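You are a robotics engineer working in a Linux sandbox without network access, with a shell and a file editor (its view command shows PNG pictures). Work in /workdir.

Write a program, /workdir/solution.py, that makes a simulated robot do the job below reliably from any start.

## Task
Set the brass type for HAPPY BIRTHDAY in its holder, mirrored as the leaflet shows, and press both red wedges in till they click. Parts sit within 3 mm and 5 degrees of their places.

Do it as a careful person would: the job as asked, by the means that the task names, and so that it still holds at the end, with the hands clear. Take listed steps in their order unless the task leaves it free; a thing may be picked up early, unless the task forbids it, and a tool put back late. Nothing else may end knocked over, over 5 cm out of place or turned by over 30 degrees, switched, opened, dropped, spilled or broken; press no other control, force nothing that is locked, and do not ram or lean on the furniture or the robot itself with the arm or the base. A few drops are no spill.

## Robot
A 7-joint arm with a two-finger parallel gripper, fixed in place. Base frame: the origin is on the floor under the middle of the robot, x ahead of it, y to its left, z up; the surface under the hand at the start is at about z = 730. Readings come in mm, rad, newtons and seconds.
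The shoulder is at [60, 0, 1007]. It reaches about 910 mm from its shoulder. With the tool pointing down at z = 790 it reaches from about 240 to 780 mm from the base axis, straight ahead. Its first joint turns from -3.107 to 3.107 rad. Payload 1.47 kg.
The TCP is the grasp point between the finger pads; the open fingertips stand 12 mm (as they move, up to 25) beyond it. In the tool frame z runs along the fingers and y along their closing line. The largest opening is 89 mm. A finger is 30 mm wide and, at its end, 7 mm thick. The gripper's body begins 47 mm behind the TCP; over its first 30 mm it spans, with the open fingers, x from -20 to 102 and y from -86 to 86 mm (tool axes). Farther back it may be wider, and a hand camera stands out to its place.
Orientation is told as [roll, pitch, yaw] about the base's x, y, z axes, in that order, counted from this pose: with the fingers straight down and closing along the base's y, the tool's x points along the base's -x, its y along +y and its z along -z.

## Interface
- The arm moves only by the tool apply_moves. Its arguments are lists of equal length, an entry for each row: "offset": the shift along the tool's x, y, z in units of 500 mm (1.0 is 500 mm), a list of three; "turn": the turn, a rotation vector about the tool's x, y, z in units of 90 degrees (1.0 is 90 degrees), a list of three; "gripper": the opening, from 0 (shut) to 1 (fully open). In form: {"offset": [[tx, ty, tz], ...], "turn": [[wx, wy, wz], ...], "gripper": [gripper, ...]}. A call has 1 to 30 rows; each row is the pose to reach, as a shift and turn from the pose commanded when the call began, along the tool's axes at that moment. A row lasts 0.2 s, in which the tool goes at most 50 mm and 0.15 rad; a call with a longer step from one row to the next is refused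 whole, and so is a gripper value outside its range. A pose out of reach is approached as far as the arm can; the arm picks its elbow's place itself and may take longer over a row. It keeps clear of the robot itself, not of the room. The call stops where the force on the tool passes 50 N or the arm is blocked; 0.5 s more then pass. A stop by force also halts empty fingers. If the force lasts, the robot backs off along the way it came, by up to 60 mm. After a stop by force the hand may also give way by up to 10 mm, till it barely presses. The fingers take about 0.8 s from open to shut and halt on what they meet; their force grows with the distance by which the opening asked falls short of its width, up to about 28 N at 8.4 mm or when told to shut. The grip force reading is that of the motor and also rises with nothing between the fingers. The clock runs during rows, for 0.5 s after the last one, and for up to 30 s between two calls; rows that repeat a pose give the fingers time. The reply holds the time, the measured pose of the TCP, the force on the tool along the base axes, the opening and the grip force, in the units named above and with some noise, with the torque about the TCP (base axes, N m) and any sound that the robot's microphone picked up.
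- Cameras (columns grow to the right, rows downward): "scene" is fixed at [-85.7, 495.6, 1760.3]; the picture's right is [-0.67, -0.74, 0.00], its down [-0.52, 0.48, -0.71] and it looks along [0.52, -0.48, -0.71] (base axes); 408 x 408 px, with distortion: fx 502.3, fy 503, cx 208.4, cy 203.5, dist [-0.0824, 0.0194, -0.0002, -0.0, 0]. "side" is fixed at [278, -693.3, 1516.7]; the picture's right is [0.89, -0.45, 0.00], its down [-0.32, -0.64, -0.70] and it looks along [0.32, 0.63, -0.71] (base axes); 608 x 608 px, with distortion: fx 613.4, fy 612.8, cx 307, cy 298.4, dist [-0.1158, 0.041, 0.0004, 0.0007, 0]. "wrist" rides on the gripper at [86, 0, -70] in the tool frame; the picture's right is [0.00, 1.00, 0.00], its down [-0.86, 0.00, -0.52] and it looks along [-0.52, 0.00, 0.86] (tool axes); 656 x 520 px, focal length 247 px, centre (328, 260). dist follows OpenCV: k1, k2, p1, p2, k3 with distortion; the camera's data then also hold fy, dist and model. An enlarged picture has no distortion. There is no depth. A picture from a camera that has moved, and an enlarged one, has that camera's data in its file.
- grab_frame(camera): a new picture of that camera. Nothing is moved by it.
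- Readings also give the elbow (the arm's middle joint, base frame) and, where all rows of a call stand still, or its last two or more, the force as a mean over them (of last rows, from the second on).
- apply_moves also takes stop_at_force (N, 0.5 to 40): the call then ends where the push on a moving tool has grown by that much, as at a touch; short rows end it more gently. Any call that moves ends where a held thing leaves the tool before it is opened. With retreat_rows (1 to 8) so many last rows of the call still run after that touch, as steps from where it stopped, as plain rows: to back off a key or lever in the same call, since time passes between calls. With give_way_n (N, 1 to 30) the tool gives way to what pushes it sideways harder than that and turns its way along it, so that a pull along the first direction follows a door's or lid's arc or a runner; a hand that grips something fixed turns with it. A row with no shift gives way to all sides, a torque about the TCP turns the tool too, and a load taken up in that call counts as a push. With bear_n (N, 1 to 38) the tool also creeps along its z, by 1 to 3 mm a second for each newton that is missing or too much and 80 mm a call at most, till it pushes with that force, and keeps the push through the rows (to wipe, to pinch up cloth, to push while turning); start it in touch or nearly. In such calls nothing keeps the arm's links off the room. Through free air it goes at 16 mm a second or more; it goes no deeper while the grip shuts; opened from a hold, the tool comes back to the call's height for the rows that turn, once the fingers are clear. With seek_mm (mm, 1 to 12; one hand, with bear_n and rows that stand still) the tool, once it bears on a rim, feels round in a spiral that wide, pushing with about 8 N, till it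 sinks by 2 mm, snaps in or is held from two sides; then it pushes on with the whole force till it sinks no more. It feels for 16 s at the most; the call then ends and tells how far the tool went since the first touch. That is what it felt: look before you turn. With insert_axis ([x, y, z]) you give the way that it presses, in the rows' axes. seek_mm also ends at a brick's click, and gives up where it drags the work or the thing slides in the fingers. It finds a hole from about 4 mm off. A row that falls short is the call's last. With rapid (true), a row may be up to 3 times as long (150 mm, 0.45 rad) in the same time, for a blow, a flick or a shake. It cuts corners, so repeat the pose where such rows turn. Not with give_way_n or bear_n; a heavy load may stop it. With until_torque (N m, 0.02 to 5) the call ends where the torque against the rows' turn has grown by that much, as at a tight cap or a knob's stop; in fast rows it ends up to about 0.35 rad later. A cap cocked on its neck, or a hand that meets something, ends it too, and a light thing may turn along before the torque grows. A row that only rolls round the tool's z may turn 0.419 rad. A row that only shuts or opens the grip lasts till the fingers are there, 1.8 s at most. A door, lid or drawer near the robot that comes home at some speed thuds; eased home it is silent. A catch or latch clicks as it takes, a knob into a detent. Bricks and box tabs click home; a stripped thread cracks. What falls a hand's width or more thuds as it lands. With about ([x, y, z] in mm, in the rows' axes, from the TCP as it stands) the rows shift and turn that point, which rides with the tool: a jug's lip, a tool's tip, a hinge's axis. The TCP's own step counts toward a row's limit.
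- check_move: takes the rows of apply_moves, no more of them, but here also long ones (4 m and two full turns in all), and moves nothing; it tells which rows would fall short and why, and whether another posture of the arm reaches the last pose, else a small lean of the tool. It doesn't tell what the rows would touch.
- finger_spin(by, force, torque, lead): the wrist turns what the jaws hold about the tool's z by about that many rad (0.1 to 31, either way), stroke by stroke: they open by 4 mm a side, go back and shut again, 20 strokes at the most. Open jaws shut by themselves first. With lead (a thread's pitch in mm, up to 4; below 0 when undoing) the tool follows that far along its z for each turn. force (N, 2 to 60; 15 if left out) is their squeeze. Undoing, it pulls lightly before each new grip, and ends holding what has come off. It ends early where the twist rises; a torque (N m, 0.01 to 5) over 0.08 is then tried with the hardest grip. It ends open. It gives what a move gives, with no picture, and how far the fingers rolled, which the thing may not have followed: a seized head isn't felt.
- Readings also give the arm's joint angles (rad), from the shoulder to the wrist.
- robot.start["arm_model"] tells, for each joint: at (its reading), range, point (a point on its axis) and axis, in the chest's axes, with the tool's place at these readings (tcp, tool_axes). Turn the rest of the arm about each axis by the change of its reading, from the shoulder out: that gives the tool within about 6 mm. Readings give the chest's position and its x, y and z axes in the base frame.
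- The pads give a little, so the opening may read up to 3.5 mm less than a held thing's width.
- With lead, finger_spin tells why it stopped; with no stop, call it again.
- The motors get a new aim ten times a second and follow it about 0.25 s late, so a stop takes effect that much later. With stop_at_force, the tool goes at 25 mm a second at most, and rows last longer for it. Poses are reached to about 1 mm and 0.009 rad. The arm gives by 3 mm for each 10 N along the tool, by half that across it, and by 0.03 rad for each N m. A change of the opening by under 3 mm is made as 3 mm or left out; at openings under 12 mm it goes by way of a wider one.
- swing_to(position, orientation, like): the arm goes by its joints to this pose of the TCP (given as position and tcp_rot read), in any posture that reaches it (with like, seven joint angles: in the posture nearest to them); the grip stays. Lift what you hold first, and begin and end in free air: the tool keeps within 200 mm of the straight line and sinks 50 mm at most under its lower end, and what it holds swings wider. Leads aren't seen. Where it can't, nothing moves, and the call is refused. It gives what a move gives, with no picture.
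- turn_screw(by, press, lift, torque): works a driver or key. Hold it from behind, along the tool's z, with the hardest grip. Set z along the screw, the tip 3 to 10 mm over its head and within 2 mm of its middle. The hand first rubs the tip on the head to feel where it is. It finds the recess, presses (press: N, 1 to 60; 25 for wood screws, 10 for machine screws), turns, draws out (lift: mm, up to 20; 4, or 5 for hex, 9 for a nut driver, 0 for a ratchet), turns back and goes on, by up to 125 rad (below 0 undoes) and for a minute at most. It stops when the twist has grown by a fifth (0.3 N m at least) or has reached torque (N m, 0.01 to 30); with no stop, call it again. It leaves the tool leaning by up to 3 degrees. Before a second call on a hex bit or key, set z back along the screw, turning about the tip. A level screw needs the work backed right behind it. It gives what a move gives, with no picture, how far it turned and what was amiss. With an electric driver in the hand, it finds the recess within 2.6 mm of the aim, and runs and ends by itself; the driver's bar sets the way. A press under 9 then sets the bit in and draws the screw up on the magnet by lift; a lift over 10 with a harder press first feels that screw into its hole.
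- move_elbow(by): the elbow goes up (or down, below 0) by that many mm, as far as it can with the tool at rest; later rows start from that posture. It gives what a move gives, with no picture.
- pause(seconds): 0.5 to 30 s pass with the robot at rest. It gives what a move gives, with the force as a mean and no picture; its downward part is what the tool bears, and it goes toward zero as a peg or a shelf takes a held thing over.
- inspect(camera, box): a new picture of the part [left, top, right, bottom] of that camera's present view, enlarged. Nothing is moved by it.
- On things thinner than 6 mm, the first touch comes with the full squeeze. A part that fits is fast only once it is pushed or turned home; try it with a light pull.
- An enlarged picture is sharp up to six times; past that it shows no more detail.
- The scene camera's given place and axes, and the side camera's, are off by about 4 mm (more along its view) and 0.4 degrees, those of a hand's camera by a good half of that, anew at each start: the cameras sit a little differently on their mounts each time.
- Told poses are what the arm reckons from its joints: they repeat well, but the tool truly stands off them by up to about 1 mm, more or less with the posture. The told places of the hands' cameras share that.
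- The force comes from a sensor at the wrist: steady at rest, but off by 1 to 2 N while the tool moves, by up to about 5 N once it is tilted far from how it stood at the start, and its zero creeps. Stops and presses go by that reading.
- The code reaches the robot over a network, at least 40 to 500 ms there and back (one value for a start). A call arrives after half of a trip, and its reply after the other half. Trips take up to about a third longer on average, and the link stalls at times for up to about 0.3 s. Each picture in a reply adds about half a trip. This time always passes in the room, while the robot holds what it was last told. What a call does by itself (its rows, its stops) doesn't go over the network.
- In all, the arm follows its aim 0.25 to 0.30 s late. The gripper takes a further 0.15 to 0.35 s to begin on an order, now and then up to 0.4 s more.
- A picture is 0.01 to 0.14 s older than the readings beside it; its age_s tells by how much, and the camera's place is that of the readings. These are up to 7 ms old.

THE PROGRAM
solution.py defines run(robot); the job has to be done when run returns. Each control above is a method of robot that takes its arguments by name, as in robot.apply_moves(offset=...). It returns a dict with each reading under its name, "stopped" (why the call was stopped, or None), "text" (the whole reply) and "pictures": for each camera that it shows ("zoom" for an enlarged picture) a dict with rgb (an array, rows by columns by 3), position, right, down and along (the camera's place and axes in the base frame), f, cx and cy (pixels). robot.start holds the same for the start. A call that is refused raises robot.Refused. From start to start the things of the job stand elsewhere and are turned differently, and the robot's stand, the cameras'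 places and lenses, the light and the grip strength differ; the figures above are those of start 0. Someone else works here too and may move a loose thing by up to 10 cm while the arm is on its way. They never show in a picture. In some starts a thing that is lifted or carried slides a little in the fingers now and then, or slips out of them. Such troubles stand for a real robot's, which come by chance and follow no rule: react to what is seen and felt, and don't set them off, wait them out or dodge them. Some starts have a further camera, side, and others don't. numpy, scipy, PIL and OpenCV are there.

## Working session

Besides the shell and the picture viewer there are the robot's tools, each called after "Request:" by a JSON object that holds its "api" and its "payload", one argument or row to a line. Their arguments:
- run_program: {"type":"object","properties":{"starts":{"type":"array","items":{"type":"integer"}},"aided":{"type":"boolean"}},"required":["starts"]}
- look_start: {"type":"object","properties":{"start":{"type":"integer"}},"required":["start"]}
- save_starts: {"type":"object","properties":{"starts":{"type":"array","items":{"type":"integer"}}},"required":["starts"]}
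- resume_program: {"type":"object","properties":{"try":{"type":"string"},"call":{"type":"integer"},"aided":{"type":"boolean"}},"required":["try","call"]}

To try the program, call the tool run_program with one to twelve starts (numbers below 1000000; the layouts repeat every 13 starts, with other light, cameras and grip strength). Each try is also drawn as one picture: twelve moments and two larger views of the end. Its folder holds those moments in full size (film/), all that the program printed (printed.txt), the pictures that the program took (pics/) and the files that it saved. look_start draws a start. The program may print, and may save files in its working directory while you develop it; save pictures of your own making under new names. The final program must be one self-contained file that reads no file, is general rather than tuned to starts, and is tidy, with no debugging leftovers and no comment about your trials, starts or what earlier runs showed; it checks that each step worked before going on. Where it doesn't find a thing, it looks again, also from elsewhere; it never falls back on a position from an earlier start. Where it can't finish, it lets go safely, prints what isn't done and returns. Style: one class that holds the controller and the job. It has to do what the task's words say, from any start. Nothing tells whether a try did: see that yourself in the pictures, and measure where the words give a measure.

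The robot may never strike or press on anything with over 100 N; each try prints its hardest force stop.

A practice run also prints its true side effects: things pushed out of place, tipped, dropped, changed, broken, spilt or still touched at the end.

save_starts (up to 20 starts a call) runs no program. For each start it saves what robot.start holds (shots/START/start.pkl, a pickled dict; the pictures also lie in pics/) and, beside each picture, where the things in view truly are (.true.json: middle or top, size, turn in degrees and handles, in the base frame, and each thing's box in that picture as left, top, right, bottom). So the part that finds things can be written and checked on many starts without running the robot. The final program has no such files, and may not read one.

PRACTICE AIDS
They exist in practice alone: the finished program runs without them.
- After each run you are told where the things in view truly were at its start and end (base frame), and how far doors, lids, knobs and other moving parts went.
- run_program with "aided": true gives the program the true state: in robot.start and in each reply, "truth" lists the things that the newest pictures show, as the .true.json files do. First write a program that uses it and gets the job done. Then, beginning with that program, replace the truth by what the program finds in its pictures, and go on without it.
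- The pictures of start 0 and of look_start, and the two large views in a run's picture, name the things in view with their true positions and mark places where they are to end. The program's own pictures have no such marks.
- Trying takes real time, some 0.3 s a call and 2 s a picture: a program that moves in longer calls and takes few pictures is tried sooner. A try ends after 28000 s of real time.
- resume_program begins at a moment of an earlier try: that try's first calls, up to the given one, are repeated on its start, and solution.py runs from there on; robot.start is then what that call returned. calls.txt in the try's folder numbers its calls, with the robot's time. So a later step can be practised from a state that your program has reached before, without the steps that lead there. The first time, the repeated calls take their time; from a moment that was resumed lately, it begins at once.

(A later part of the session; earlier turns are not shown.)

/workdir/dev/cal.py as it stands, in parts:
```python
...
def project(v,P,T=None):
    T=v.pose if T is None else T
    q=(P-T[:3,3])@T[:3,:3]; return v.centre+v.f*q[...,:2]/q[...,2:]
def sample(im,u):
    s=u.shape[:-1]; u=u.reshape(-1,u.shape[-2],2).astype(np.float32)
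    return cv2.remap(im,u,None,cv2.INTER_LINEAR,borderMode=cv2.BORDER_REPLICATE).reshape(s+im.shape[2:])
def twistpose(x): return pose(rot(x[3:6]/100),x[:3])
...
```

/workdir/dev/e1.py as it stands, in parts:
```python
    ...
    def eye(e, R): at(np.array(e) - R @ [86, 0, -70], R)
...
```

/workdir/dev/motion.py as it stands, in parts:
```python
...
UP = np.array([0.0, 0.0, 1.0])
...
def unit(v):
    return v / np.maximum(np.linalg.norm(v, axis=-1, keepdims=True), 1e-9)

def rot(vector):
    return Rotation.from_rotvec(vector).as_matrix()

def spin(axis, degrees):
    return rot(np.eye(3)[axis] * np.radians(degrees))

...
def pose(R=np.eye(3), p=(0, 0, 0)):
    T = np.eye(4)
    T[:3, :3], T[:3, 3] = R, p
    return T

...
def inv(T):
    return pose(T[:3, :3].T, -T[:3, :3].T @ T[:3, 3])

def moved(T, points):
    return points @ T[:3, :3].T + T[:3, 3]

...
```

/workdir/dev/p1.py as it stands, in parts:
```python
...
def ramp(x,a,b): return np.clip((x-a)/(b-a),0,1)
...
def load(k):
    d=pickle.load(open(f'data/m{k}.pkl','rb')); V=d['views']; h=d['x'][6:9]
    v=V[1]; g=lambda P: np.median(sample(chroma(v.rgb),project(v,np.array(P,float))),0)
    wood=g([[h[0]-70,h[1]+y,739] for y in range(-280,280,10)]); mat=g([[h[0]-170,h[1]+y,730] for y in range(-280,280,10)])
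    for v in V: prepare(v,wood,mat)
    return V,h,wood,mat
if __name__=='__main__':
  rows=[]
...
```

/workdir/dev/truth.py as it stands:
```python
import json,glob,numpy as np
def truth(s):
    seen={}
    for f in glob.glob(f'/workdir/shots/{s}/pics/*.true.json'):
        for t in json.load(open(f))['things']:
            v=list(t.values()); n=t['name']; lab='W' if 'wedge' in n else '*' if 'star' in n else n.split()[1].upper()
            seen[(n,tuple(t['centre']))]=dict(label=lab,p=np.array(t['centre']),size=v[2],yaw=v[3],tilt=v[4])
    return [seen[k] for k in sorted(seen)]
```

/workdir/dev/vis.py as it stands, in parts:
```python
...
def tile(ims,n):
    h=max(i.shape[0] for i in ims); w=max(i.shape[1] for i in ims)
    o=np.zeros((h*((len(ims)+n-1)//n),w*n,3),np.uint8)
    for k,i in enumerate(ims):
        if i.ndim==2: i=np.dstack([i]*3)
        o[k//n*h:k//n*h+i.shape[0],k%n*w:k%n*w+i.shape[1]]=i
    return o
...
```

View /tmp/o.png

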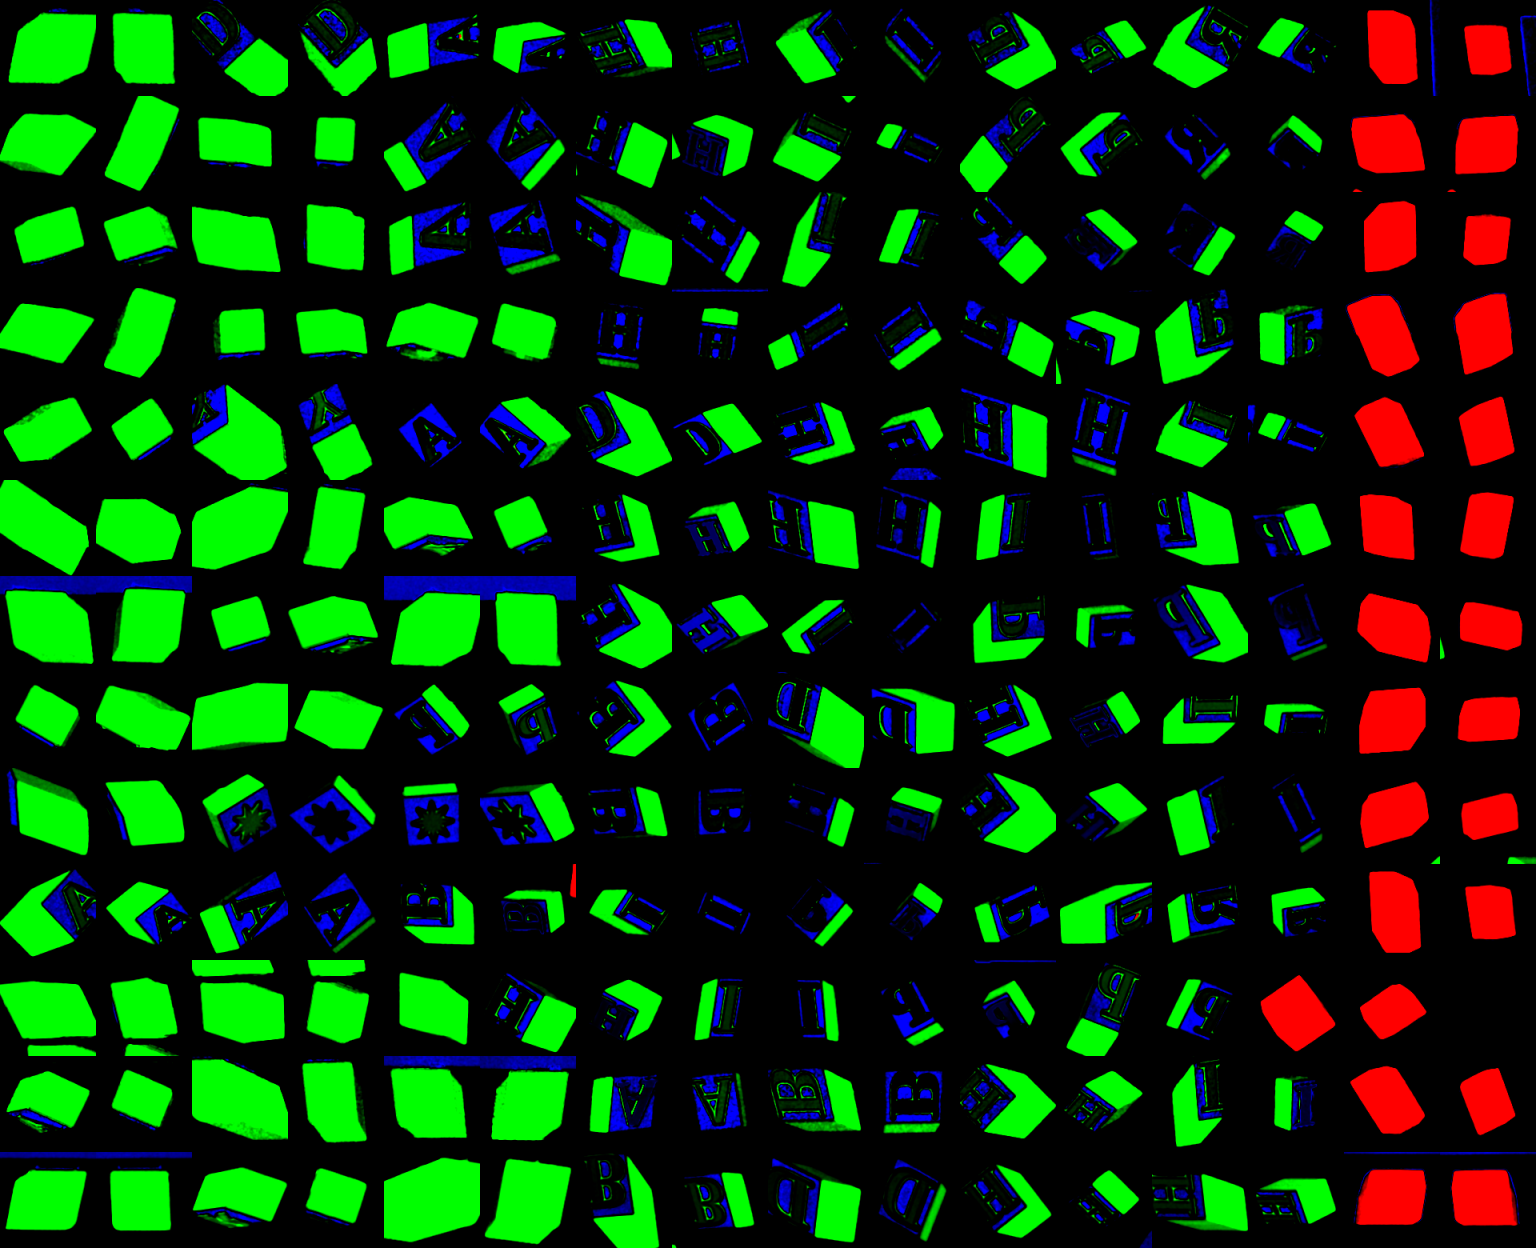

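```bash
cd /workdir; cat > dev/p2.py <<'E'
from p1 import *
CORNERS=np.array(list(itertools.product((-1,1),repeat=3)),float)
NORMALS=np.r_[np.eye(3),-np.eye(3)]
EDGES=np.array([(i,j) for i in range(8) for j in range(i+1,8) if np.abs(CORNERS[i]-CORNERS[j]).sum()==2])
mid=CORNERS[EDGES].mean(1); d=CORNERS[EDGES[:,1]]-CORNERS[EDGES[:,0]]
LOOPS=-np.sign(np.cross(mid,d)@NORMALS.T)*(mid@NORMALS.T==1)   # 12x6
def seen(v,p,m=30):
    q=(p-v.pose[:3,3])@v.pose[:3,:3]; u=project(v,p); r=m*v.f/np.maximum(q[...,2:],1)
    return (q[...,2]>0)&((u>r)&(u<np.array(v.rgb.shape[1::-1])*[1,.9]-r)).all(-1)
def crops(V,p,key):
    out=[]
    for v in V:
        if not seen(v,p,8): continue
        s=v.f/((p-v.pose[:3,3])@v.pose[:3,2]); k=2/s; n=200
        u=project(v,p); M=np.array([[k,0,n/2-k*u[0]],[0,k,n/2-k*u[1]]])
        e=cv2.warpAffine(getattr(v,key),M,(n,n)); 
        out.append(Record(pose=v.pose,f=v.f*k,centre=M@np.r_[v.centre,1],sums=np.cumsum(cv2.GaussianBlur(e,(0,0),1),1)-e/2))
    return out
def score(C,X,R,top):
    P=X[:,None,:3]+(CORNERS*X[:,None,3:6])@R.transpose(0,2,1); I=0; A=0
    s=((np.arange(5)+.5)/5)[:,None].astype(np.float32)
    for v in C:
        u=project(v,P).astype(np.float32); a,b=u[:,EDGES[:,0]],u[:,EDGES[:,1]]
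        F=sample(v.sums,(a[:,:,None]+(b-a)[:,:,None]*s).reshape(len(X),-1,2)).reshape(len(X),12,-1).mean(2); dy=(b-a)[...,1]
        area=np.maximum(((a+b)[...,0]/2*dy)@LOOPS,0); w=ramp(area/4/400,.08,.35)
        I=I+w*((F*dy)@LOOPS)/4; A=A+w*area/4
    S=I.sum(1)
    if top: S=S+(-I-(I+A)/2).max(1)
    return S-((X[:,3:6]-11)**2).sum(1)*1.5
rng=np.random.default_rng(0)
def search(C,p,top):
    n=1500
    X=np.c_[p+rng.normal(size=(n,3))*[6,6,4],np.full((n,3),11. if top else 9.5)]
    R=Rotation.random(n,rng=rng).as_matrix(); R[:n//2]=rot(UP*rng.uniform(0,np.pi/2,(n//2,1)))
    S=score(C,X,R,top)
    for keep,kids,step in [(60,20,1)]*2+[(30,24,.7)]*3+[(14,30,.45)]*4+[(6,50,.25)]*4+[(3,80,.12)]*4:
        i=np.argsort(-S)[:keep]; X,R=np.repeat(X[i],kids,0),np.repeat(R[i],kids,0)
        N=rng.normal(size=(len(X),9))*step*(rng.random((len(X),9))<.6); N[::kids]=0
        X=X+N[:,:6]*[3,3,3,1.3,1.3,1.3]; X[:,3:]=np.clip(X[:,3:],5.5,14); R=rot(N[:,6:]*.15)@R
        S=score(C,X,R,top); i=S.reshape(keep,kids).argmax(1)+np.arange(keep)*kids; X,R,S=X[i],R[i],S[i]
    i=S.argmax(); return pose(R[i],X[i,:3]),X[i,3:],S[i]
def detect(V,h):
    G=np.stack(np.meshgrid(np.arange(h[0]-200,h[0]+260,4.),np.arange(h[1]-420,h[1]+430,4.),[746.],indexing='ij'),-1)[:,:,0]
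    G=G; ok=[seen(v,G,8) for v in V]; U=[project(v,G) for v in V]; cnt=np.sum(ok,0)
    bad=((G[...,0]>h[0]+190)&(abs(G[...,1]-h[1]-5)<215))|(cnt<2)
    parts=[]
    for key in ('red','brass'):
        for v in V: v.ev=2*getattr(v,key)-1
        dead=bad.copy()
        for _ in range(30):
            M=sum(cv2.GaussianBlur(sample(np.maximum(v.ev,0),u),(0,0),2)*o for v,u,o in zip(V,U,ok))/np.maximum(cnt,1)*~dead
            i=np.unravel_index(M.argmax(),M.shape)
            if M[i]<.1: break
            C=crops(V,G[i],'ev'); T,half,S=search(C,G[i],key=='brass')
            dead|=np.linalg.norm(G-G[i],axis=-1)<8
            parts.append(Record(pose=T,half=half,S=S/len(C),M=M[i],n=len(C),key=key,start=G[i]))
            for v in V: cv2.fillConvexPoly(v.ev,cv2.convexHull(project(v,moved(T,CORNERS*(half+1.5))).astype(np.int32)),0)
    return parts
def tiltof(R): return np.degrees(np.arccos(abs(R[2]).max()))
if __name__=='__main__':
  for k in map(int,sys.argv[1:]):
    V,h,wood,mat=load(k); t0=time.time(); P=detect(V,h); T=truth(k); print('==',k,len(P),time.time()-t0)
    for p in P:
        t=min(T,key=lambda t:np.linalg.norm(t['p']-p.pose[:3,3])); e=p.pose[:3,3]-t['p']
        print(p.key,p.n,f'M{p.M:.2f} S{p.S:.0f}',p.half*2,f'{tiltof(p.pose[:3,:3]):.0f}',(t['label'],t['tilt'],e.round(1).tolist()) if np.linalg.norm(e)<15 else p.pose[:3,3])
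    pickle.dump(P,open(f'/tmp/P{k}.pkl','wb'))
E
python dev/p2.py 11 10
```

```text
== 11 19 1.778498649597168
red 5 M0.77 S624 [20.   24.72 13.57] 9 [603.71 146.82 746.06]
red 2 M0.75 S613 [26.28 19.26 13.13] 9 ('W', 90, [1.4, 1.2, -0.5])
brass 3 M0.84 S971 [21.21 24.5  20.45] 1 ('T', 90, [-0.6, 0.6, 1.8])
brass 2 M0.81 S964 [19.74 21.5  25.16] 5 ('D', 90, [0.9, 0.6, -0.0])
brass 2 M0.74 S691 [19.48 20.61 27.98] 37 ('*', 30, [1.0, 2.8, -2.6])
brass 2 M0.73 S606 [26.23 20.79 19.11] 4 ('A', 90, [2.1, 0.2, -1.2])
brass 4 M0.47 S323 [19.59 24.37 20.31] 1 ('R', 0, [0.7, 0.5, -2.7])
brass 5 M0.45 S309 [21.12 27.05 20.82] 0 ('A', 0, [0.8, 1.1, -1.3])
brass 6 M0.43 S308 [19.91 25.65 26.41] 22 ('*', 20, [1.2, 1.3, -2.2])
brass 4 M0.43 S271 [21.56 24.31 19.39] 2 ('H', 0, [1.7, 1.0, -0.2])
brass 2 M0.39 S263 [16.93 21.98 20.23] 1 ('Y', 0, [2.2, -3.9, 0.1])
brass 5 M0.38 S251 [11.39 27.34 19.6 ] 5 ('I', 0, [1.4, 0.5, -3.2])
brass 5 M0.38 S240 [25.47 18.07 20.  ] 1 ('P', 0, [1.0, 1.5, -1.2])
brass 4 M0.38 S268 [21.06 25.13 18.54] 5 ('Y', 0, [1.6, 0.4, -3.3])
brass 4 M0.36 S273 [26.9  17.79 21.55] 1 [621.27 216.39 750.05]
brass 2 M0.35 S329 [27.99 20.59 21.78] 8 [ 701.29 -300.14  748.36]
brass 6 M0.31 S346 [20.26 24.95 20.8 ] 24 ('H', 24, [2.0, 1.6, -1.3])
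brass 2 M0.25 S173 [20.93 24.79 18.76] 9 ('B', 0, [3.8, -3.8, 2.9])
brass 2 M0.24 S176 [26.94 22.39 20.39] 7 ('P', 0, [0.0, 1.2, 3.5])
== 10 19 1.886685848236084
red 5 M0.80 S610 [13.9  24.56 17.91] 17 [562.36 -88.13 746.54]
red 5 M0.79 S636 [18.18 24.96 13.4 ] 7 ('W', 90, [-1.6, 0.2, -0.7])
brass 4 M0.91 S1090 [24.67 28.   28.  ] 37 ('H', 90, [4.0, -5.7, 6.0])
brass 2 M0.75 S725 [23.25 20.73 23.3 ] 9 ('Y', 90, [-1.2, -0.9, -0.5])
brass 3 M0.69 S667 [20.75 26.96 20.07] 9 ('D', 90, [-0.7, 0.3, -1.3])
brass 4 M0.47 S327 [24.72 21.82 19.3 ] 2 ('A', 0, [-0.6, -0.1, -1.8])
brass 5 M0.43 S243 [24.29 24.97 18.43] 4 ('*', 0, [-1.0, 0.5, -2.4])
brass 3 M0.40 S297 [20.67 12.91 27.25] 4 ('I', 0, [-0.9, 0.2, -0.8])
brass 2 M0.39 S266 [26.58 21.96 21.66] 5 [ 700.26 -200.92  749.31]
brass 4 M0.38 S259 [21.93 24.37 18.08] 6 ('Y', 0, [0.1, 0.1, -3.1])
brass 4 M0.38 S258 [24.45 15.39 20.35] 2 [618.3  315.32 747.57]
brass 4 M0.37 S245 [20.34 24.78 20.14] 1 ('H', 0, [-1.7, 0.1, -1.8])
brass 6 M0.37 S255 [24.92 18.23 19.64] 1 ('P', 0, [-1.5, 0.0, -1.5])
brass 6 M0.36 S227 [19.5  25.07 18.48] 2 ('P', 0, [-1.4, 0.6, -1.3])
brass 5 M0.35 S214 [24.48 19.32 19.08] 2 ('R', 0, [-1.1, 0.2, -1.8])
brass 2 M0.28 S218 [20.73 27.66 18.18] 3 ('*', 0, [-3.2, 11.2, 8.4])
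brass 2 M0.26 S188 [20.94 27.03 20.56] 1 ('B', 0, [-1.2, 2.7, -3.9])
brass 2 M0.24 S145 [24.86 16.09 19.04] 3 ('A', 0, [-2.2, 3.8, 0.5])
brass 2 M0.21 S145 [24.12 21.49 17.81] 10 ('T', 0, [0.2, 0.4, 0.6])
```

```bash
cd /workdir; python dev/p2.py 0 1 2 3 4 5 6 7 8 9 12 > /tmp/p2.txt; grep == /tmp/p2.txt
cat > dev/shape.py <<'E'
from p2 import *
SQ=np.array([(1,1),(-1,1),(-1,-1),(1,-1)])
def solid(levels):
    P=np.array([(sx*x,sy*y,z) for z,x,y in levels for sx,sy in SQ],float); n=len(levels)
    F=[(3,2,1,0)]+[(4*l+i,4*l+(i+1)%4,4*l+4+(i+1)%4,4*l+4+i) for l in range(n-1) for i in range(4)]+[tuple(range(4*n-4,4*n))]
    own={(f[i],f[(i+1)%4]):k for k,f in enumerate(F) for i in range(4)}
    E=np.array([e for e in own if e[0]<e[1]]); S=np.array([(own[a,b],own[b,a]) for a,b in E]); F=np.array(F)
    return Record(P=P,F=F,E=E,S=S,N=unit(np.cross(P[F[:,2]]-P[F[:,0]],P[F[:,3]]-P[F[:,1]])))
def crop(v,p,r=30):
    s=v.f/((p-v.pose[:3,3])@v.pose[:3,2]); u=project(v,p); lo=np.maximum((u-r*s).astype(int),0); hi=(u+r*s).astype(int); sl=np.s_[lo[1]:hi[1],lo[0]:hi[0]]
    return Record(pose=v.pose,f=v.f,centre=v.centre-lo,**{k:getattr(v,k)[sl].copy() for k in('rgb','red','brass','light','a','b')})
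def shapefit(T,V,lev,g0,sg,key,top):
    n=len(V); ng=len(g0); x=np.r_[np.zeros(6),g0,np.zeros(2*n)]; x0=x.copy()
    for reaches in ([6,4],[3,2,2]):
        s0=solid(lev(x[6:6+ng])); sel=[]; VV=[]; FF=[]
        for j,v in enumerate(V):
            eye=moved(inv(T@twistpose(x)),v.pose[:3,3]); cos=(unit(eye-s0.P[s0.F[:,0]])*s0.N).sum(1); vis=cos>0
            paint=vis.copy(); 
            if top: paint[-1]=False
            good=np.where(paint,cos,9)[s0.S].min(1)>(.3 if top else 0)
            sel.append((j,np.where((paint[s0.S].sum(1)==1)&good)[0])); VV.append(v); FF.append(getattr(v,key))
            if not top: sel.append((j,np.where((paint[s0.S].sum(1)==2)&(cos[s0.S].min(1)>.3)&(np.linalg.norm(s0.P[s0.E[:,0]]-s0.P[s0.E[:,1]],axis=1)>8))[0])); VV.append(v); FF.append(cv2.GaussianBlur(v.rgb[...,0].astype(np.float32),(0,0),.7)/200)
        keep=[i for i,s in enumerate(sel) if len(s[1])]; sel,VV,FF=[[a[i] for i in keep] for a in (sel,VV,FF)]
        def model(x):
            P=moved(T@twistpose(x),solid(lev(x[6:6+ng])).P)
            out=[]
            for j,e in sel:
                u=project(V[j],P)[s0.E[e]]+x[6+ng+2*j:8+ng+2*j]; m=u.mean(1); out.append(np.r_[np.stack([u[:,0],m],1),np.stack([m,u[:,1]],1)])
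            return out
        x,r,W=fit(model,x,VV,reaches,np.r_[[5]*3,[20]*3,sg,[1.5]*2*n],FF)
    return T@twistpose(x),x[6:6+ng],(W*(abs(r)<.7)).sum()/len(W),x[6+ng:]
if __name__=='__main__':
  lev=lambda g:[(-g[0],g[3],g[4]),(-g[0]+g[5],g[1],g[2]),(g[0]-g[8],g[1],g[2]),(g[0],g[6],g[7])]
  G=[]
  for k in range(13):
    V,h,wood,mat=load(k)
    for p in pickle.load(open(f'/tmp/P{k}.pkl','rb')):
        if p.key!='red': continue
        C=[crop(v,p.pose[:3,3]) for v in V if seen(v,p.pose[:3,3],20)]
        if len(C)<3: continue
        y=p.pose[:3,p.half.argmax()].copy(); y[2]=0; y=unit(y); best=[]
        for s in(1,-1):
            T=pose(np.array([UP,s*y,np.cross(UP,s*y)]).T,p.pose[:3,3]); best.append(shapefit(T,C,lev,[10,7,12.5,4,11.5,7,6,11.5,1.5],[2]*9,'red',0))
        b=max(best,key=lambda b:b[2]); print(k,len(C),[round(b[2],2) for b in best],b[1],b[0][:3,3],b[0][2,:3]); G.append(b[1])
  print(np.median(G,0))
E
python dev/shape.py
```

```text
== 0 19 1.7468461990356445
== 1 19 1.7961130142211914
== 2 19 1.7193398475646973
== 3 19 1.7548413276672363
== 4 19 1.9048824310302734
== 5 19 1.8676996231079102
== 6 19 1.8998548984527588
== 7 19 1.8265912532806396
== 8 19 2.0144026279449463
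== 9 19 2.1726837158203125
== 12 19 1.7280213832855225
0 5 [np.float32(0.72), np.float32(0.54)] [10.06  6.81 12.51  3.15 11.41  7.03  5.52 11.09  1.21] [610.14  10.87 746.46] [ 1.    0.02 -0.04]
2 5 [np.float32(0.71), np.float32(0.6)] [ 9.73  6.65 12.49  3.69 11.34  6.41  5.96 11.29  1.11] [631.25 -11.5  746.45] [ 1.    0.02 -0.03]
2 3 [np.float32(0.53), np.float32(0.56)] [ 8.94  7.7  12.51  2.53 10.92  4.86  5.71 12.74 -0.13] [750.94  79.3  751.22] [ 1.    0.01 -0.06]
4 3 [np.float32(0.66), np.float32(0.76)] [ 8.93  6.44 12.44  1.35 11.15  4.66  6.72 12.71  0.18] [699.69 -70.37 752.07] [ 1.    0.   -0.05]
5 3 [np.float32(0.61), np.float32(0.62)] [ 9.16  7.21 12.56  1.95 11.18  4.49  6.24 12.37  0.76] [700.74  30.19 750.71] [ 0.99  0.03 -0.11]
6 4 [np.float32(0.84), np.float32(0.62)] [ 9.81  6.77 12.57  3.8  11.49  6.56  6.2  11.49  0.84] [625.68 271.58 745.67] [ 1.    0.   -0.04]
6 3 [np.float32(0.66), np.float32(0.81)] [ 9.84  6.94 12.53  4.   11.42  6.99  6.59 11.11  0.67] [674.24 213.66 746.14] [ 1.    0.   -0.01]
7 5 [np.float32(0.65), np.float32(0.75)] [ 9.83  6.78 12.62  4.09 11.52  6.95  6.21 11.19  0.82] [643.97 175.17 746.4 ] [1.   0.01 0.01]
7 5 [np.float32(0.85), np.float32(0.58)] [ 9.88  6.9  12.51  3.92 11.42  6.79  5.99 10.95  1.03] [657.46 -82.16 746.59] [ 1.   -0.01 -0.02]
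8 5 [np.float32(0.8), np.float32(0.67)] [ 9.66  6.78 12.25  3.99 11.36  6.39  5.9  11.29  0.98] [652.77   7.58 746.7 ] [ 1.   -0.01 -0.05]
9 5 [np.float32(0.86), np.float32(0.62)] [10.02  6.9  12.71  3.78 11.55  6.93  5.46 11.08  1.15] [657.19 157.9  745.28] [ 1.    0.01 -0.02]
9 5 [np.float32(0.76), np.float32(0.62)] [ 9.93  6.82 12.58  3.77 11.6   6.97  6.28 11.58  0.88] [588.41 167.71 745.36] [ 1.    0.01 -0.04]
10 5 [np.float32(0.82), np.float32(0.73)] [ 9.8   6.73 12.54  3.87 11.43  6.72  6.13 11.1   1.01] [561.92 -87.78 746.05] [1. 0. 0.]
10 4 [np.float32(0.8), np.float32(0.78)] [ 9.84  6.73 12.64  3.74 11.47  6.65  6.11 11.6   1.12] [611.89 273.51 745.59] [ 1.   -0.   -0.03]
11 5 [np.float32(0.8), np.float32(0.58)] [ 9.85  6.94 12.53  3.95 11.4   6.74  6.04 11.32  1.02] [603.98 146.76 746.52] [ 1.    0.01 -0.03]
[ 9.83  6.81 12.53  3.78 11.42  6.72  6.11 11.29  0.98]
```

```bash
cd /workdir; grep -E "==|\[.*\] [0-9]+ \[" /tmp/p2.txt; cat > /tmp/a.py <<'E'
import sys; sys.path.insert(0,'dev')
from shape import *
ims=[]
for k in range(13):
    V,h,wood,mat=load(k); T=truth(k)
    for p in pickle.load(open(f'/tmp/P{k}.pkl','rb')):
        c=p.pose[:3,3]
        if min(np.linalg.norm(t['p']-c) for t in T)>15:
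            C=sorted([v for v in V if seen(v,c,15)],key=lambda v:np.linalg.norm(v.pose[:3,3]-c))
            ims+=[cv2.resize(crop(v,c,25).rgb,(130,130)) for v in (C*2)[:2]]
wr('/tmp/o.png',tile(ims,12))
E
python /tmp/a.py
```

```text
== 0 19 1.7468461990356445
red 3 M0.78 S626 [25.02 21.16 13.3 ] 17 [ 720.52 -238.21  746.53]
brass 2 M0.38 S309 [20.58 27.89 21.51] 7 [ 701.32 -400.15  751.18]
brass 4 M0.35 S265 [16.28 26.52 22.53] 3 [619.42 113.63 750.  ]
brass 2 M0.27 S146 [26.61 13.31 22.85] 6 [ 737.07 -331.36  737.48]
== 1 19 1.7961130142211914
red 2 M0.76 S594 [19.23 19.76 19.16] 44 [702.94 311.65 747.44]
brass 2 M0.42 S304 [27.5  22.31 20.59] 6 [ 700.66 -149.41  748.83]
brass 4 M0.39 S272 [21.58 26.13 16.59] 2 [620.28 367.24 748.21]
== 2 19 1.7193398475646973
red 3 M0.70 S624 [12.67 27.48 15.9 ] 6 [750.44  81.71 751.57]
brass 2 M0.36 S308 [28.   21.55 22.23] 9 [ 751.59 -149.17  750.63]
brass 4 M0.34 S282 [17.48 25.54 21.97] 2 [670.36 366.88 750.96]
brass 2 M0.20 S109 [21.66 21.14 17.58] 9 [769.68  -6.65 764.08]
== 3 19 1.7548413276672363
red 2 M0.75 S615 [18.44 20.3  20.16] 19 [720.62 -56.96 744.99]
brass 4 M0.38 S265 [25.36 16.79 22.24] 2 [618.95 366.68 750.55]
brass 2 M0.36 S295 [22.46 27.23 22.77] 9 [ 701.72 -149.12  749.19]
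brass 2 M0.21 S152 [22.35 19.81 19.56] 2 [707.37 357.69 733.97]
== 4 19 1.9048824310302734
red 3 M0.70 S619 [15.32 28.   12.29] 5 [699.22 -67.96 751.2 ]
brass 2 M0.42 S329 [27.45 24.34 20.85] 6 [ 700.33 -300.3   749.55]
brass 4 M0.38 S266 [17.2  24.27 20.3 ] 1 [619.16 217.3  749.2 ]
== 5 19 1.8676996231079102
red 3 M0.70 S616 [13.19 27.45 15.58] 5 [700.11  32.47 750.93]
brass 4 M0.37 S267 [16.23 23.33 19.37] 1 [618.95 317.56 749.48]
brass 2 M0.33 S292 [27.83 21.93 21.67] 7 [ 701.9  -199.35  747.86]
== 6 19 1.8998548984527588
red 5 M0.78 S639 [19.77 25.65 12.8 ] 17 [674.41 214.29 746.28]
brass 2 M0.37 S296 [20.33 27.39 21.46] 7 [ 698.9  -200.62  751.14]
brass 4 M0.37 S263 [25.48 19.35 18.  ] 4 [619.36 313.51 750.73]
== 7 19 1.8265912532806396
red 5 M0.79 S669 [18.25 25.53 13.52] 7 [644.16 175.61 746.65]
brass 2 M0.42 S286 [27.65 24.29 19.97] 6 [ 701.36 -250.09  751.65]
brass 4 M0.39 S268 [16.72 24.66 19.41] 2 [620.12 266.   747.39]
== 8 19 2.0144026279449463
red 4 M0.78 S674 [25.13 14.48 16.79] 31 [712.58 -38.27 747.96]
brass 4 M0.36 S268 [16.77 25.95 21.79] 2 [671.63 364.7  749.76]
brass 2 M0.35 S312 [21.69 27.83 21.39] 7 [ 750.65 -151.24  750.39]
== 9 19 2.1726837158203125
red 6 M0.80 S635 [26.01 20.21 11.39] 11 [588.86 168.49 745.16]
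brass 2 M0.35 S349 [28.   22.16 23.01] 6 [ 700.01 -252.62  751.72]
brass 4 M0.35 S266 [16.56 24.23 20.55] 2 [619.75 263.75 747.21]
== 12 19 1.7280213832855225
red 2 M0.72 S648 [21.17 21.23 21.3 ] 5 [707.61 -97.5  746.04]
brass 4 M0.39 S276 [25.88 17.02 21.63] 2 [619.37 266.06 749.99]
brass 2 M0.39 S313 [27.98 19.69 22.96] 8 [ 700.95 -249.03  749.09]
```

View /tmp/o.png

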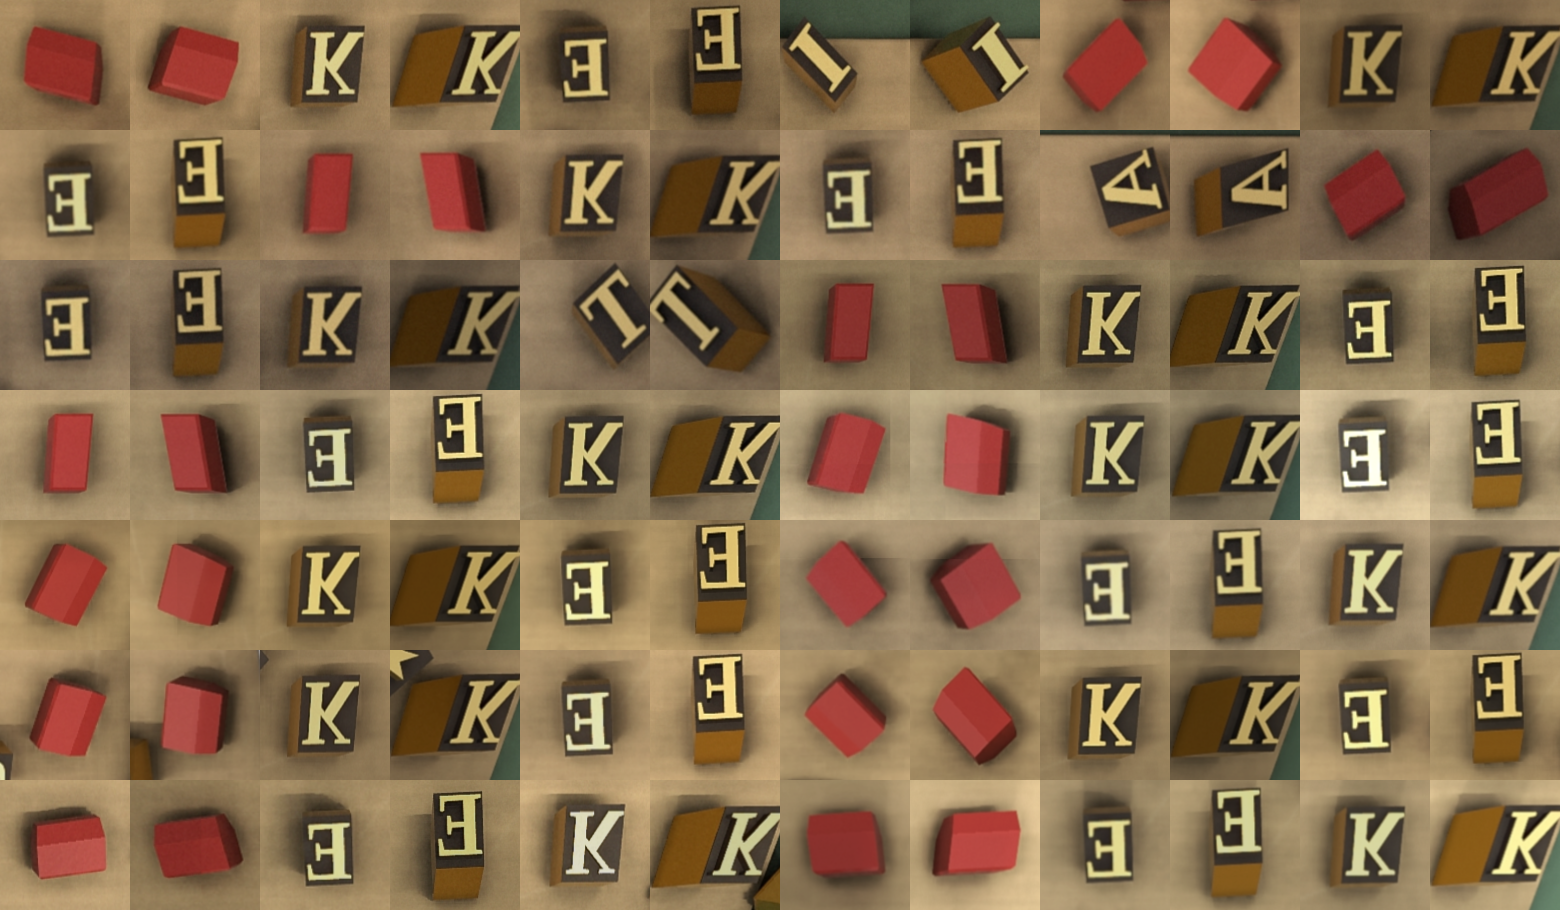

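```bash
cd /workdir; cat > dev/gly.py <<'E'
from shape import *
from collections import defaultdict
lev=lambda g:[(-g[2],g[0]-g[3],g[1]-g[3]),(-g[2]+g[4],g[0],g[1]),(g[2],g[0],g[1])]
D=defaultdict(list)
for k in range(13):
    V,h,wood,mat=load(k); T=truth(k)
    T+=[dict(label='K',p=np.array([h[0]+115,h[1]-295,751]),size=[22],yaw=-93+180,tilt=0),dict(label='E',p=np.array([h[0]+35,h[1]+220,751]),size=[17],yaw=92,tilt=0)]
    for t in T:
        if t['tilt'] or t['label']=='W': continue
        C=[crop(v,t['p']) for v in V if seen(v,t['p'],20)]
        if len(C)<2: continue
        T0=pose(spin(2,t['yaw']),t['p']-[0,0,1.5])
        P,g,q,sh=shapefit(T0,C,lev,[t['size'][0]/2,12.5,10.5,1,1],[.7,.7,.7,.5,.5],'brass',1)
        for j,v in enumerate(C): v.centre=v.centre+sh[2*j:2*j+2]
        D[t['label']].append(Record(P=P,g=g,q=q,C=C,t=t))
for l,r in sorted(D.items()):
    print(l,len(r),np.median([a.g for a in r if len(a.C)>2 or l=='K'],0)*[2,2,2,1,1],np.median([a.q for a in r]),np.median([a.P[2,3] for a in r]))
pickle.dump(D,open('/tmp/gly.pkl','wb'))
E
python dev/gly.py; cat > /tmp/a.py <<'E'
import sys; sys.path.insert(0,'dev')
from shape import *
D=pickle.load(open('/tmp/gly.pkl','rb'))
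g=np.stack(np.meshgrid(np.arange(-16,16,.25),np.arange(16,-16,-.25)),-1)
rows=[]
for z in (11.5,12,12.5,13,13.5):
    ims=[];sh=[]
    for l,r in sorted(D.items()):
        A=[]
        for a in r:
            if len(a.C)<3 and l!='K': continue
            for v in a.C:
                im=sample(v.light,project(v,moved(a.P,np.dstack([g,g[...,0]*0+z-10.5+a.g[2]])))); A.append(im/np.percentile(im[24:-24,24:-24],92))
        m=np.mean(A,0); ims.append(np.clip(m*230,0,255).astype(np.uint8)); sh.append(m[16:-16,24:-24].std())
    print(z,np.mean(sh)); rows.append(tile(ims,12))
wr('/tmp/o.png',tile(rows,1))
E
python /tmp/a.py
```

```text
* 18 [27.03 25.12 20.66  1.    1.04] 1.0 749.1181554811374
A 19 [21.36 25.11 20.51  1.    1.06] 1.0 749.2869918179824
B 13 [19.37 25.37 20.5   1.    1.06] 1.0 749.5007351225822
D 8 [20.65 25.06 20.72  1.    1.04] 1.0 749.683710842138
E 13 [17.9  25.23 20.81  1.    1.02] 1.0 749.6622749397629
H 21 [20.72 24.99 20.78  1.    1.03] 1.0 749.4496529894819
I 12 [12.   25.2  20.64  1.    1.04] 1.0 749.3900445340407
K 13 [22.01 25.03 20.96  1.    1.  ] 1.0 749.4071227909421
P 21 [18.17 25.2  20.7   1.    1.04] 1.0 749.2420407342029
R 9 [19.74 25.03 20.48  1.    1.06] 1.0 749.304197966972
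T 12 [18.94 25.09 20.78  1.    1.03] 1.0 749.6979337170028
Y 21 [20.37 25.27 20.73  1.    1.03] 1.0 749.3114373618863
11.5 0.23629023
12 0.25602916
12.5 0.2730815
13 0.28348535
13.5 0.281613
```

View /tmp/o.png

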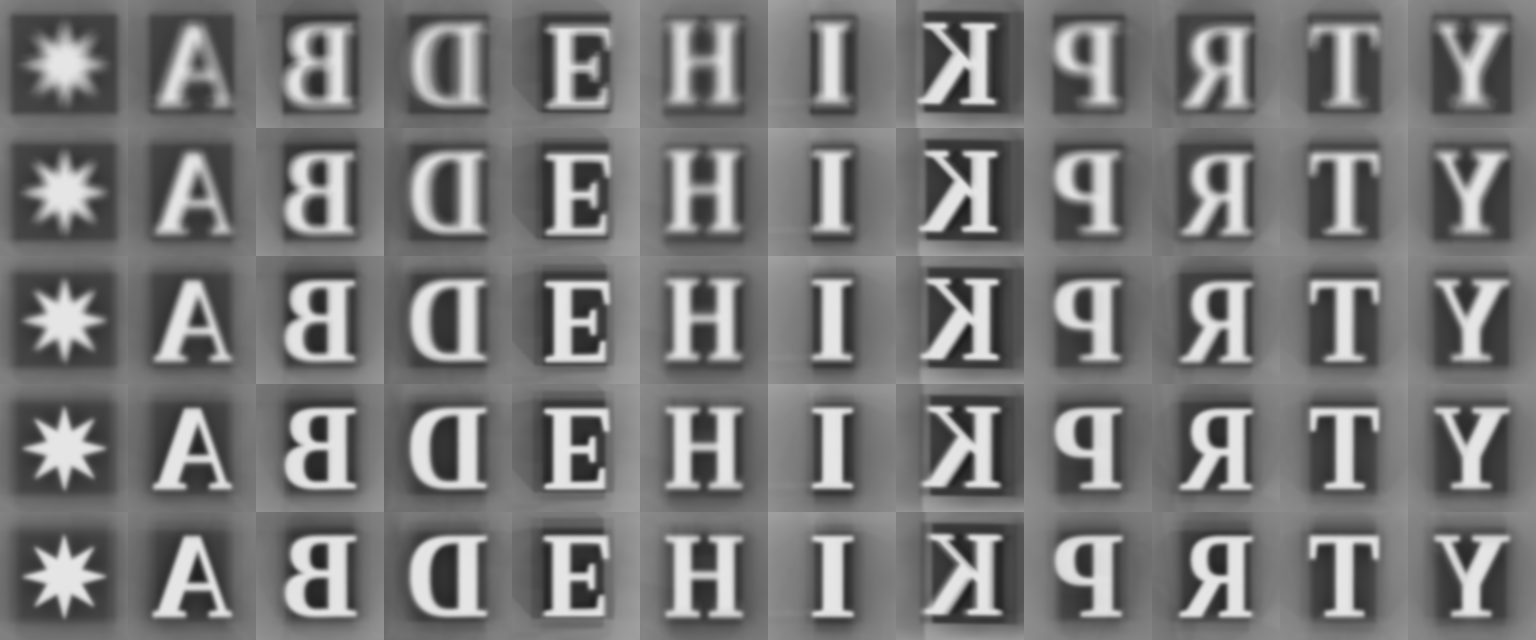

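```bash
cd /workdir; cat > dev/gly2.py <<'E'
from shape import *
D=pickle.load(open('/tmp/gly.pkl','rb'))
r_=.1; g=np.stack(np.meshgrid(np.arange(-15,15.01,r_),np.arange(15,-15.01,-r_)),-1)
ims=[]; out={}
for l,r in sorted(D.items()):
    A=[];wt=[]
    for a in r:
        for v in a.C:
            d=v.pose[:3,3]-a.P[:3,3]
            if unit(d)[2]<.8: continue
            P=a.P@pose(spin(2,180)) if l=='E' else a.P
            im=sample(v.rgb[...,1].astype(np.float32),project(v,moved(P,np.dstack([g,g[...,0]*0+2.65+a.g[2]])))); c=im[50:-50,100:-100]
            lo,hi=np.percentile(c,[6,94]); A.append((im-lo)/(hi-lo)); wt.append(len(a.C)>2 or l=='K')
    m=np.mean([a for a,w in zip(A,wt) if w],0).astype(np.float32); w=np.median([a.g[0] for a in r])
    mask=((abs(g[...,0])<w-.3)&(abs(g[...,1])<11.5)).astype(np.uint8)
    for it in range(2):
        B=[];Ms=[]
        for a in A:
            M=np.eye(2,3,dtype=np.float32)
            try: cc,M=cv2.findTransformECC(m[30:-30,int(150-w*10):int(150+w*10)],a.astype(np.float32),np.float32([[1,0,int(150-w*10)],[0,1,30]]),cv2.MOTION_AFFINE,(3,30,1e-4),None,3)
            except Exception as e: continue
            M[:,2]-=M[:,:2]@[int(150-w*10),30]; Ms.append(M); B.append(cv2.warpAffine(a,M,a.shape[::-1],flags=cv2.INTER_LINEAR|cv2.WARP_INVERSE_MAP))
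        m=np.median(B,0).astype(np.float32)
    s=m+1.0*(m-cv2.GaussianBlur(m,(0,0),4))
    b=((s>.52)&(mask>0)).astype(np.uint8); n,lab,st,_=cv2.connectedComponentsWithStats(b); b=(lab==1+st[1:,4].argmax()).astype(np.uint8)
    big=cv2.resize(np.where(cv2.dilate(b,np.ones((5,5)))>0,s,0).astype(np.float32),None,fx=4,fy=4)>.52
    cs,_=cv2.findContours(big.astype(np.uint8),cv2.RETR_CCOMP,cv2.CHAIN_APPROX_NONE)
    P=[((cv2.approxPolyDP(c,9,True)[:,0]+.5)/4-.5-150)*[.1,-.1] for c in cs if cv2.contourArea(c)>800]
    al=np.concatenate([((c[:,0]+.5)/4-.5-150)*[.1,-.1] for c in cs]); print(l,len(B),al.min(0),al.max(0),(al.min(0)+al.max(0))/2,al.max(0)-al.min(0),2*w,[len(p) for p in P])
    im=cv2.cvtColor(np.clip(s*200+20,0,255).astype(np.uint8),cv2.COLOR_GRAY2RGB)
    cv2.polylines(im,[(p*[10,-10]+150).round().astype(np.int32) for p in P],True,(255,0,0)); ims.append(im); out[l]=(P,s)
    if l=='H': print(np.where(s[:,150]>.52)[0][[0,-1]],)
wr('/tmp/o.png',tile(ims,6)); pickle.dump(out,open('/tmp/poly.pkl','wb'))
E
python dev/gly2.py
```

```text
* 33 [-10.74 -10.66] [10.69 10.59] [-0.03 -0.04] [21.43 21.25] 27.031064554865967 [25]
A 43 [-10.16 -10.31] [10.09 10.19] [-0.04 -0.06] [20.25 20.5 ] 21.61297271313206 [21, 4]
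B 31 [ -9.11 -10.21] [ 8.99 10.24] [-0.06  0.01] [18.1  20.45] 19.991571569871777 [22, 11, 10]
D 14 [ -9.69 -10.24] [ 9.76 10.26] [0.04 0.01] [19.45 20.5 ] 20.70327319743877 [19, 12]
E 39 [ -8.39 -10.16] [ 8.21 10.31] [-0.09  0.07] [16.6  20.48] 17.904607138842945 [38]
H 40 [-10.01 -10.19] [ 9.66 10.39] [-0.17  0.1 ] [19.68 20.58] 20.80220784862649 [44]
[137 156]
I 27 [ -5.34 -10.21] [ 5.51 10.29] [0.09 0.04] [10.85 20.5 ] 11.97619826579987 [18]
K 13 [-9.96 -9.79] [ 9.79 10.61] [-0.09  0.41] [19.75 20.4 ] 22.006432346771284 [32]
P 50 [ -8.59 -10.16] [ 8.61 10.34] [0.01 0.09] [17.2 20.5] 18.104694103957375 [24, 11]
R 20 [ -9.54 -10.41] [ 9.24 10.09] [-0.15 -0.16] [18.77 20.5 ] 19.767671569684584 [28, 9]
T 30 [ -9.06 -10.21] [ 8.81 10.21] [-0.12  0.  ] [17.88 20.43] 18.942258143471115 [26]
Y 49 [ -9.89 -10.16] [ 9.71 10.44] [-0.09  0.14] [19.6 20.6] 20.224009788063732 [30]
```

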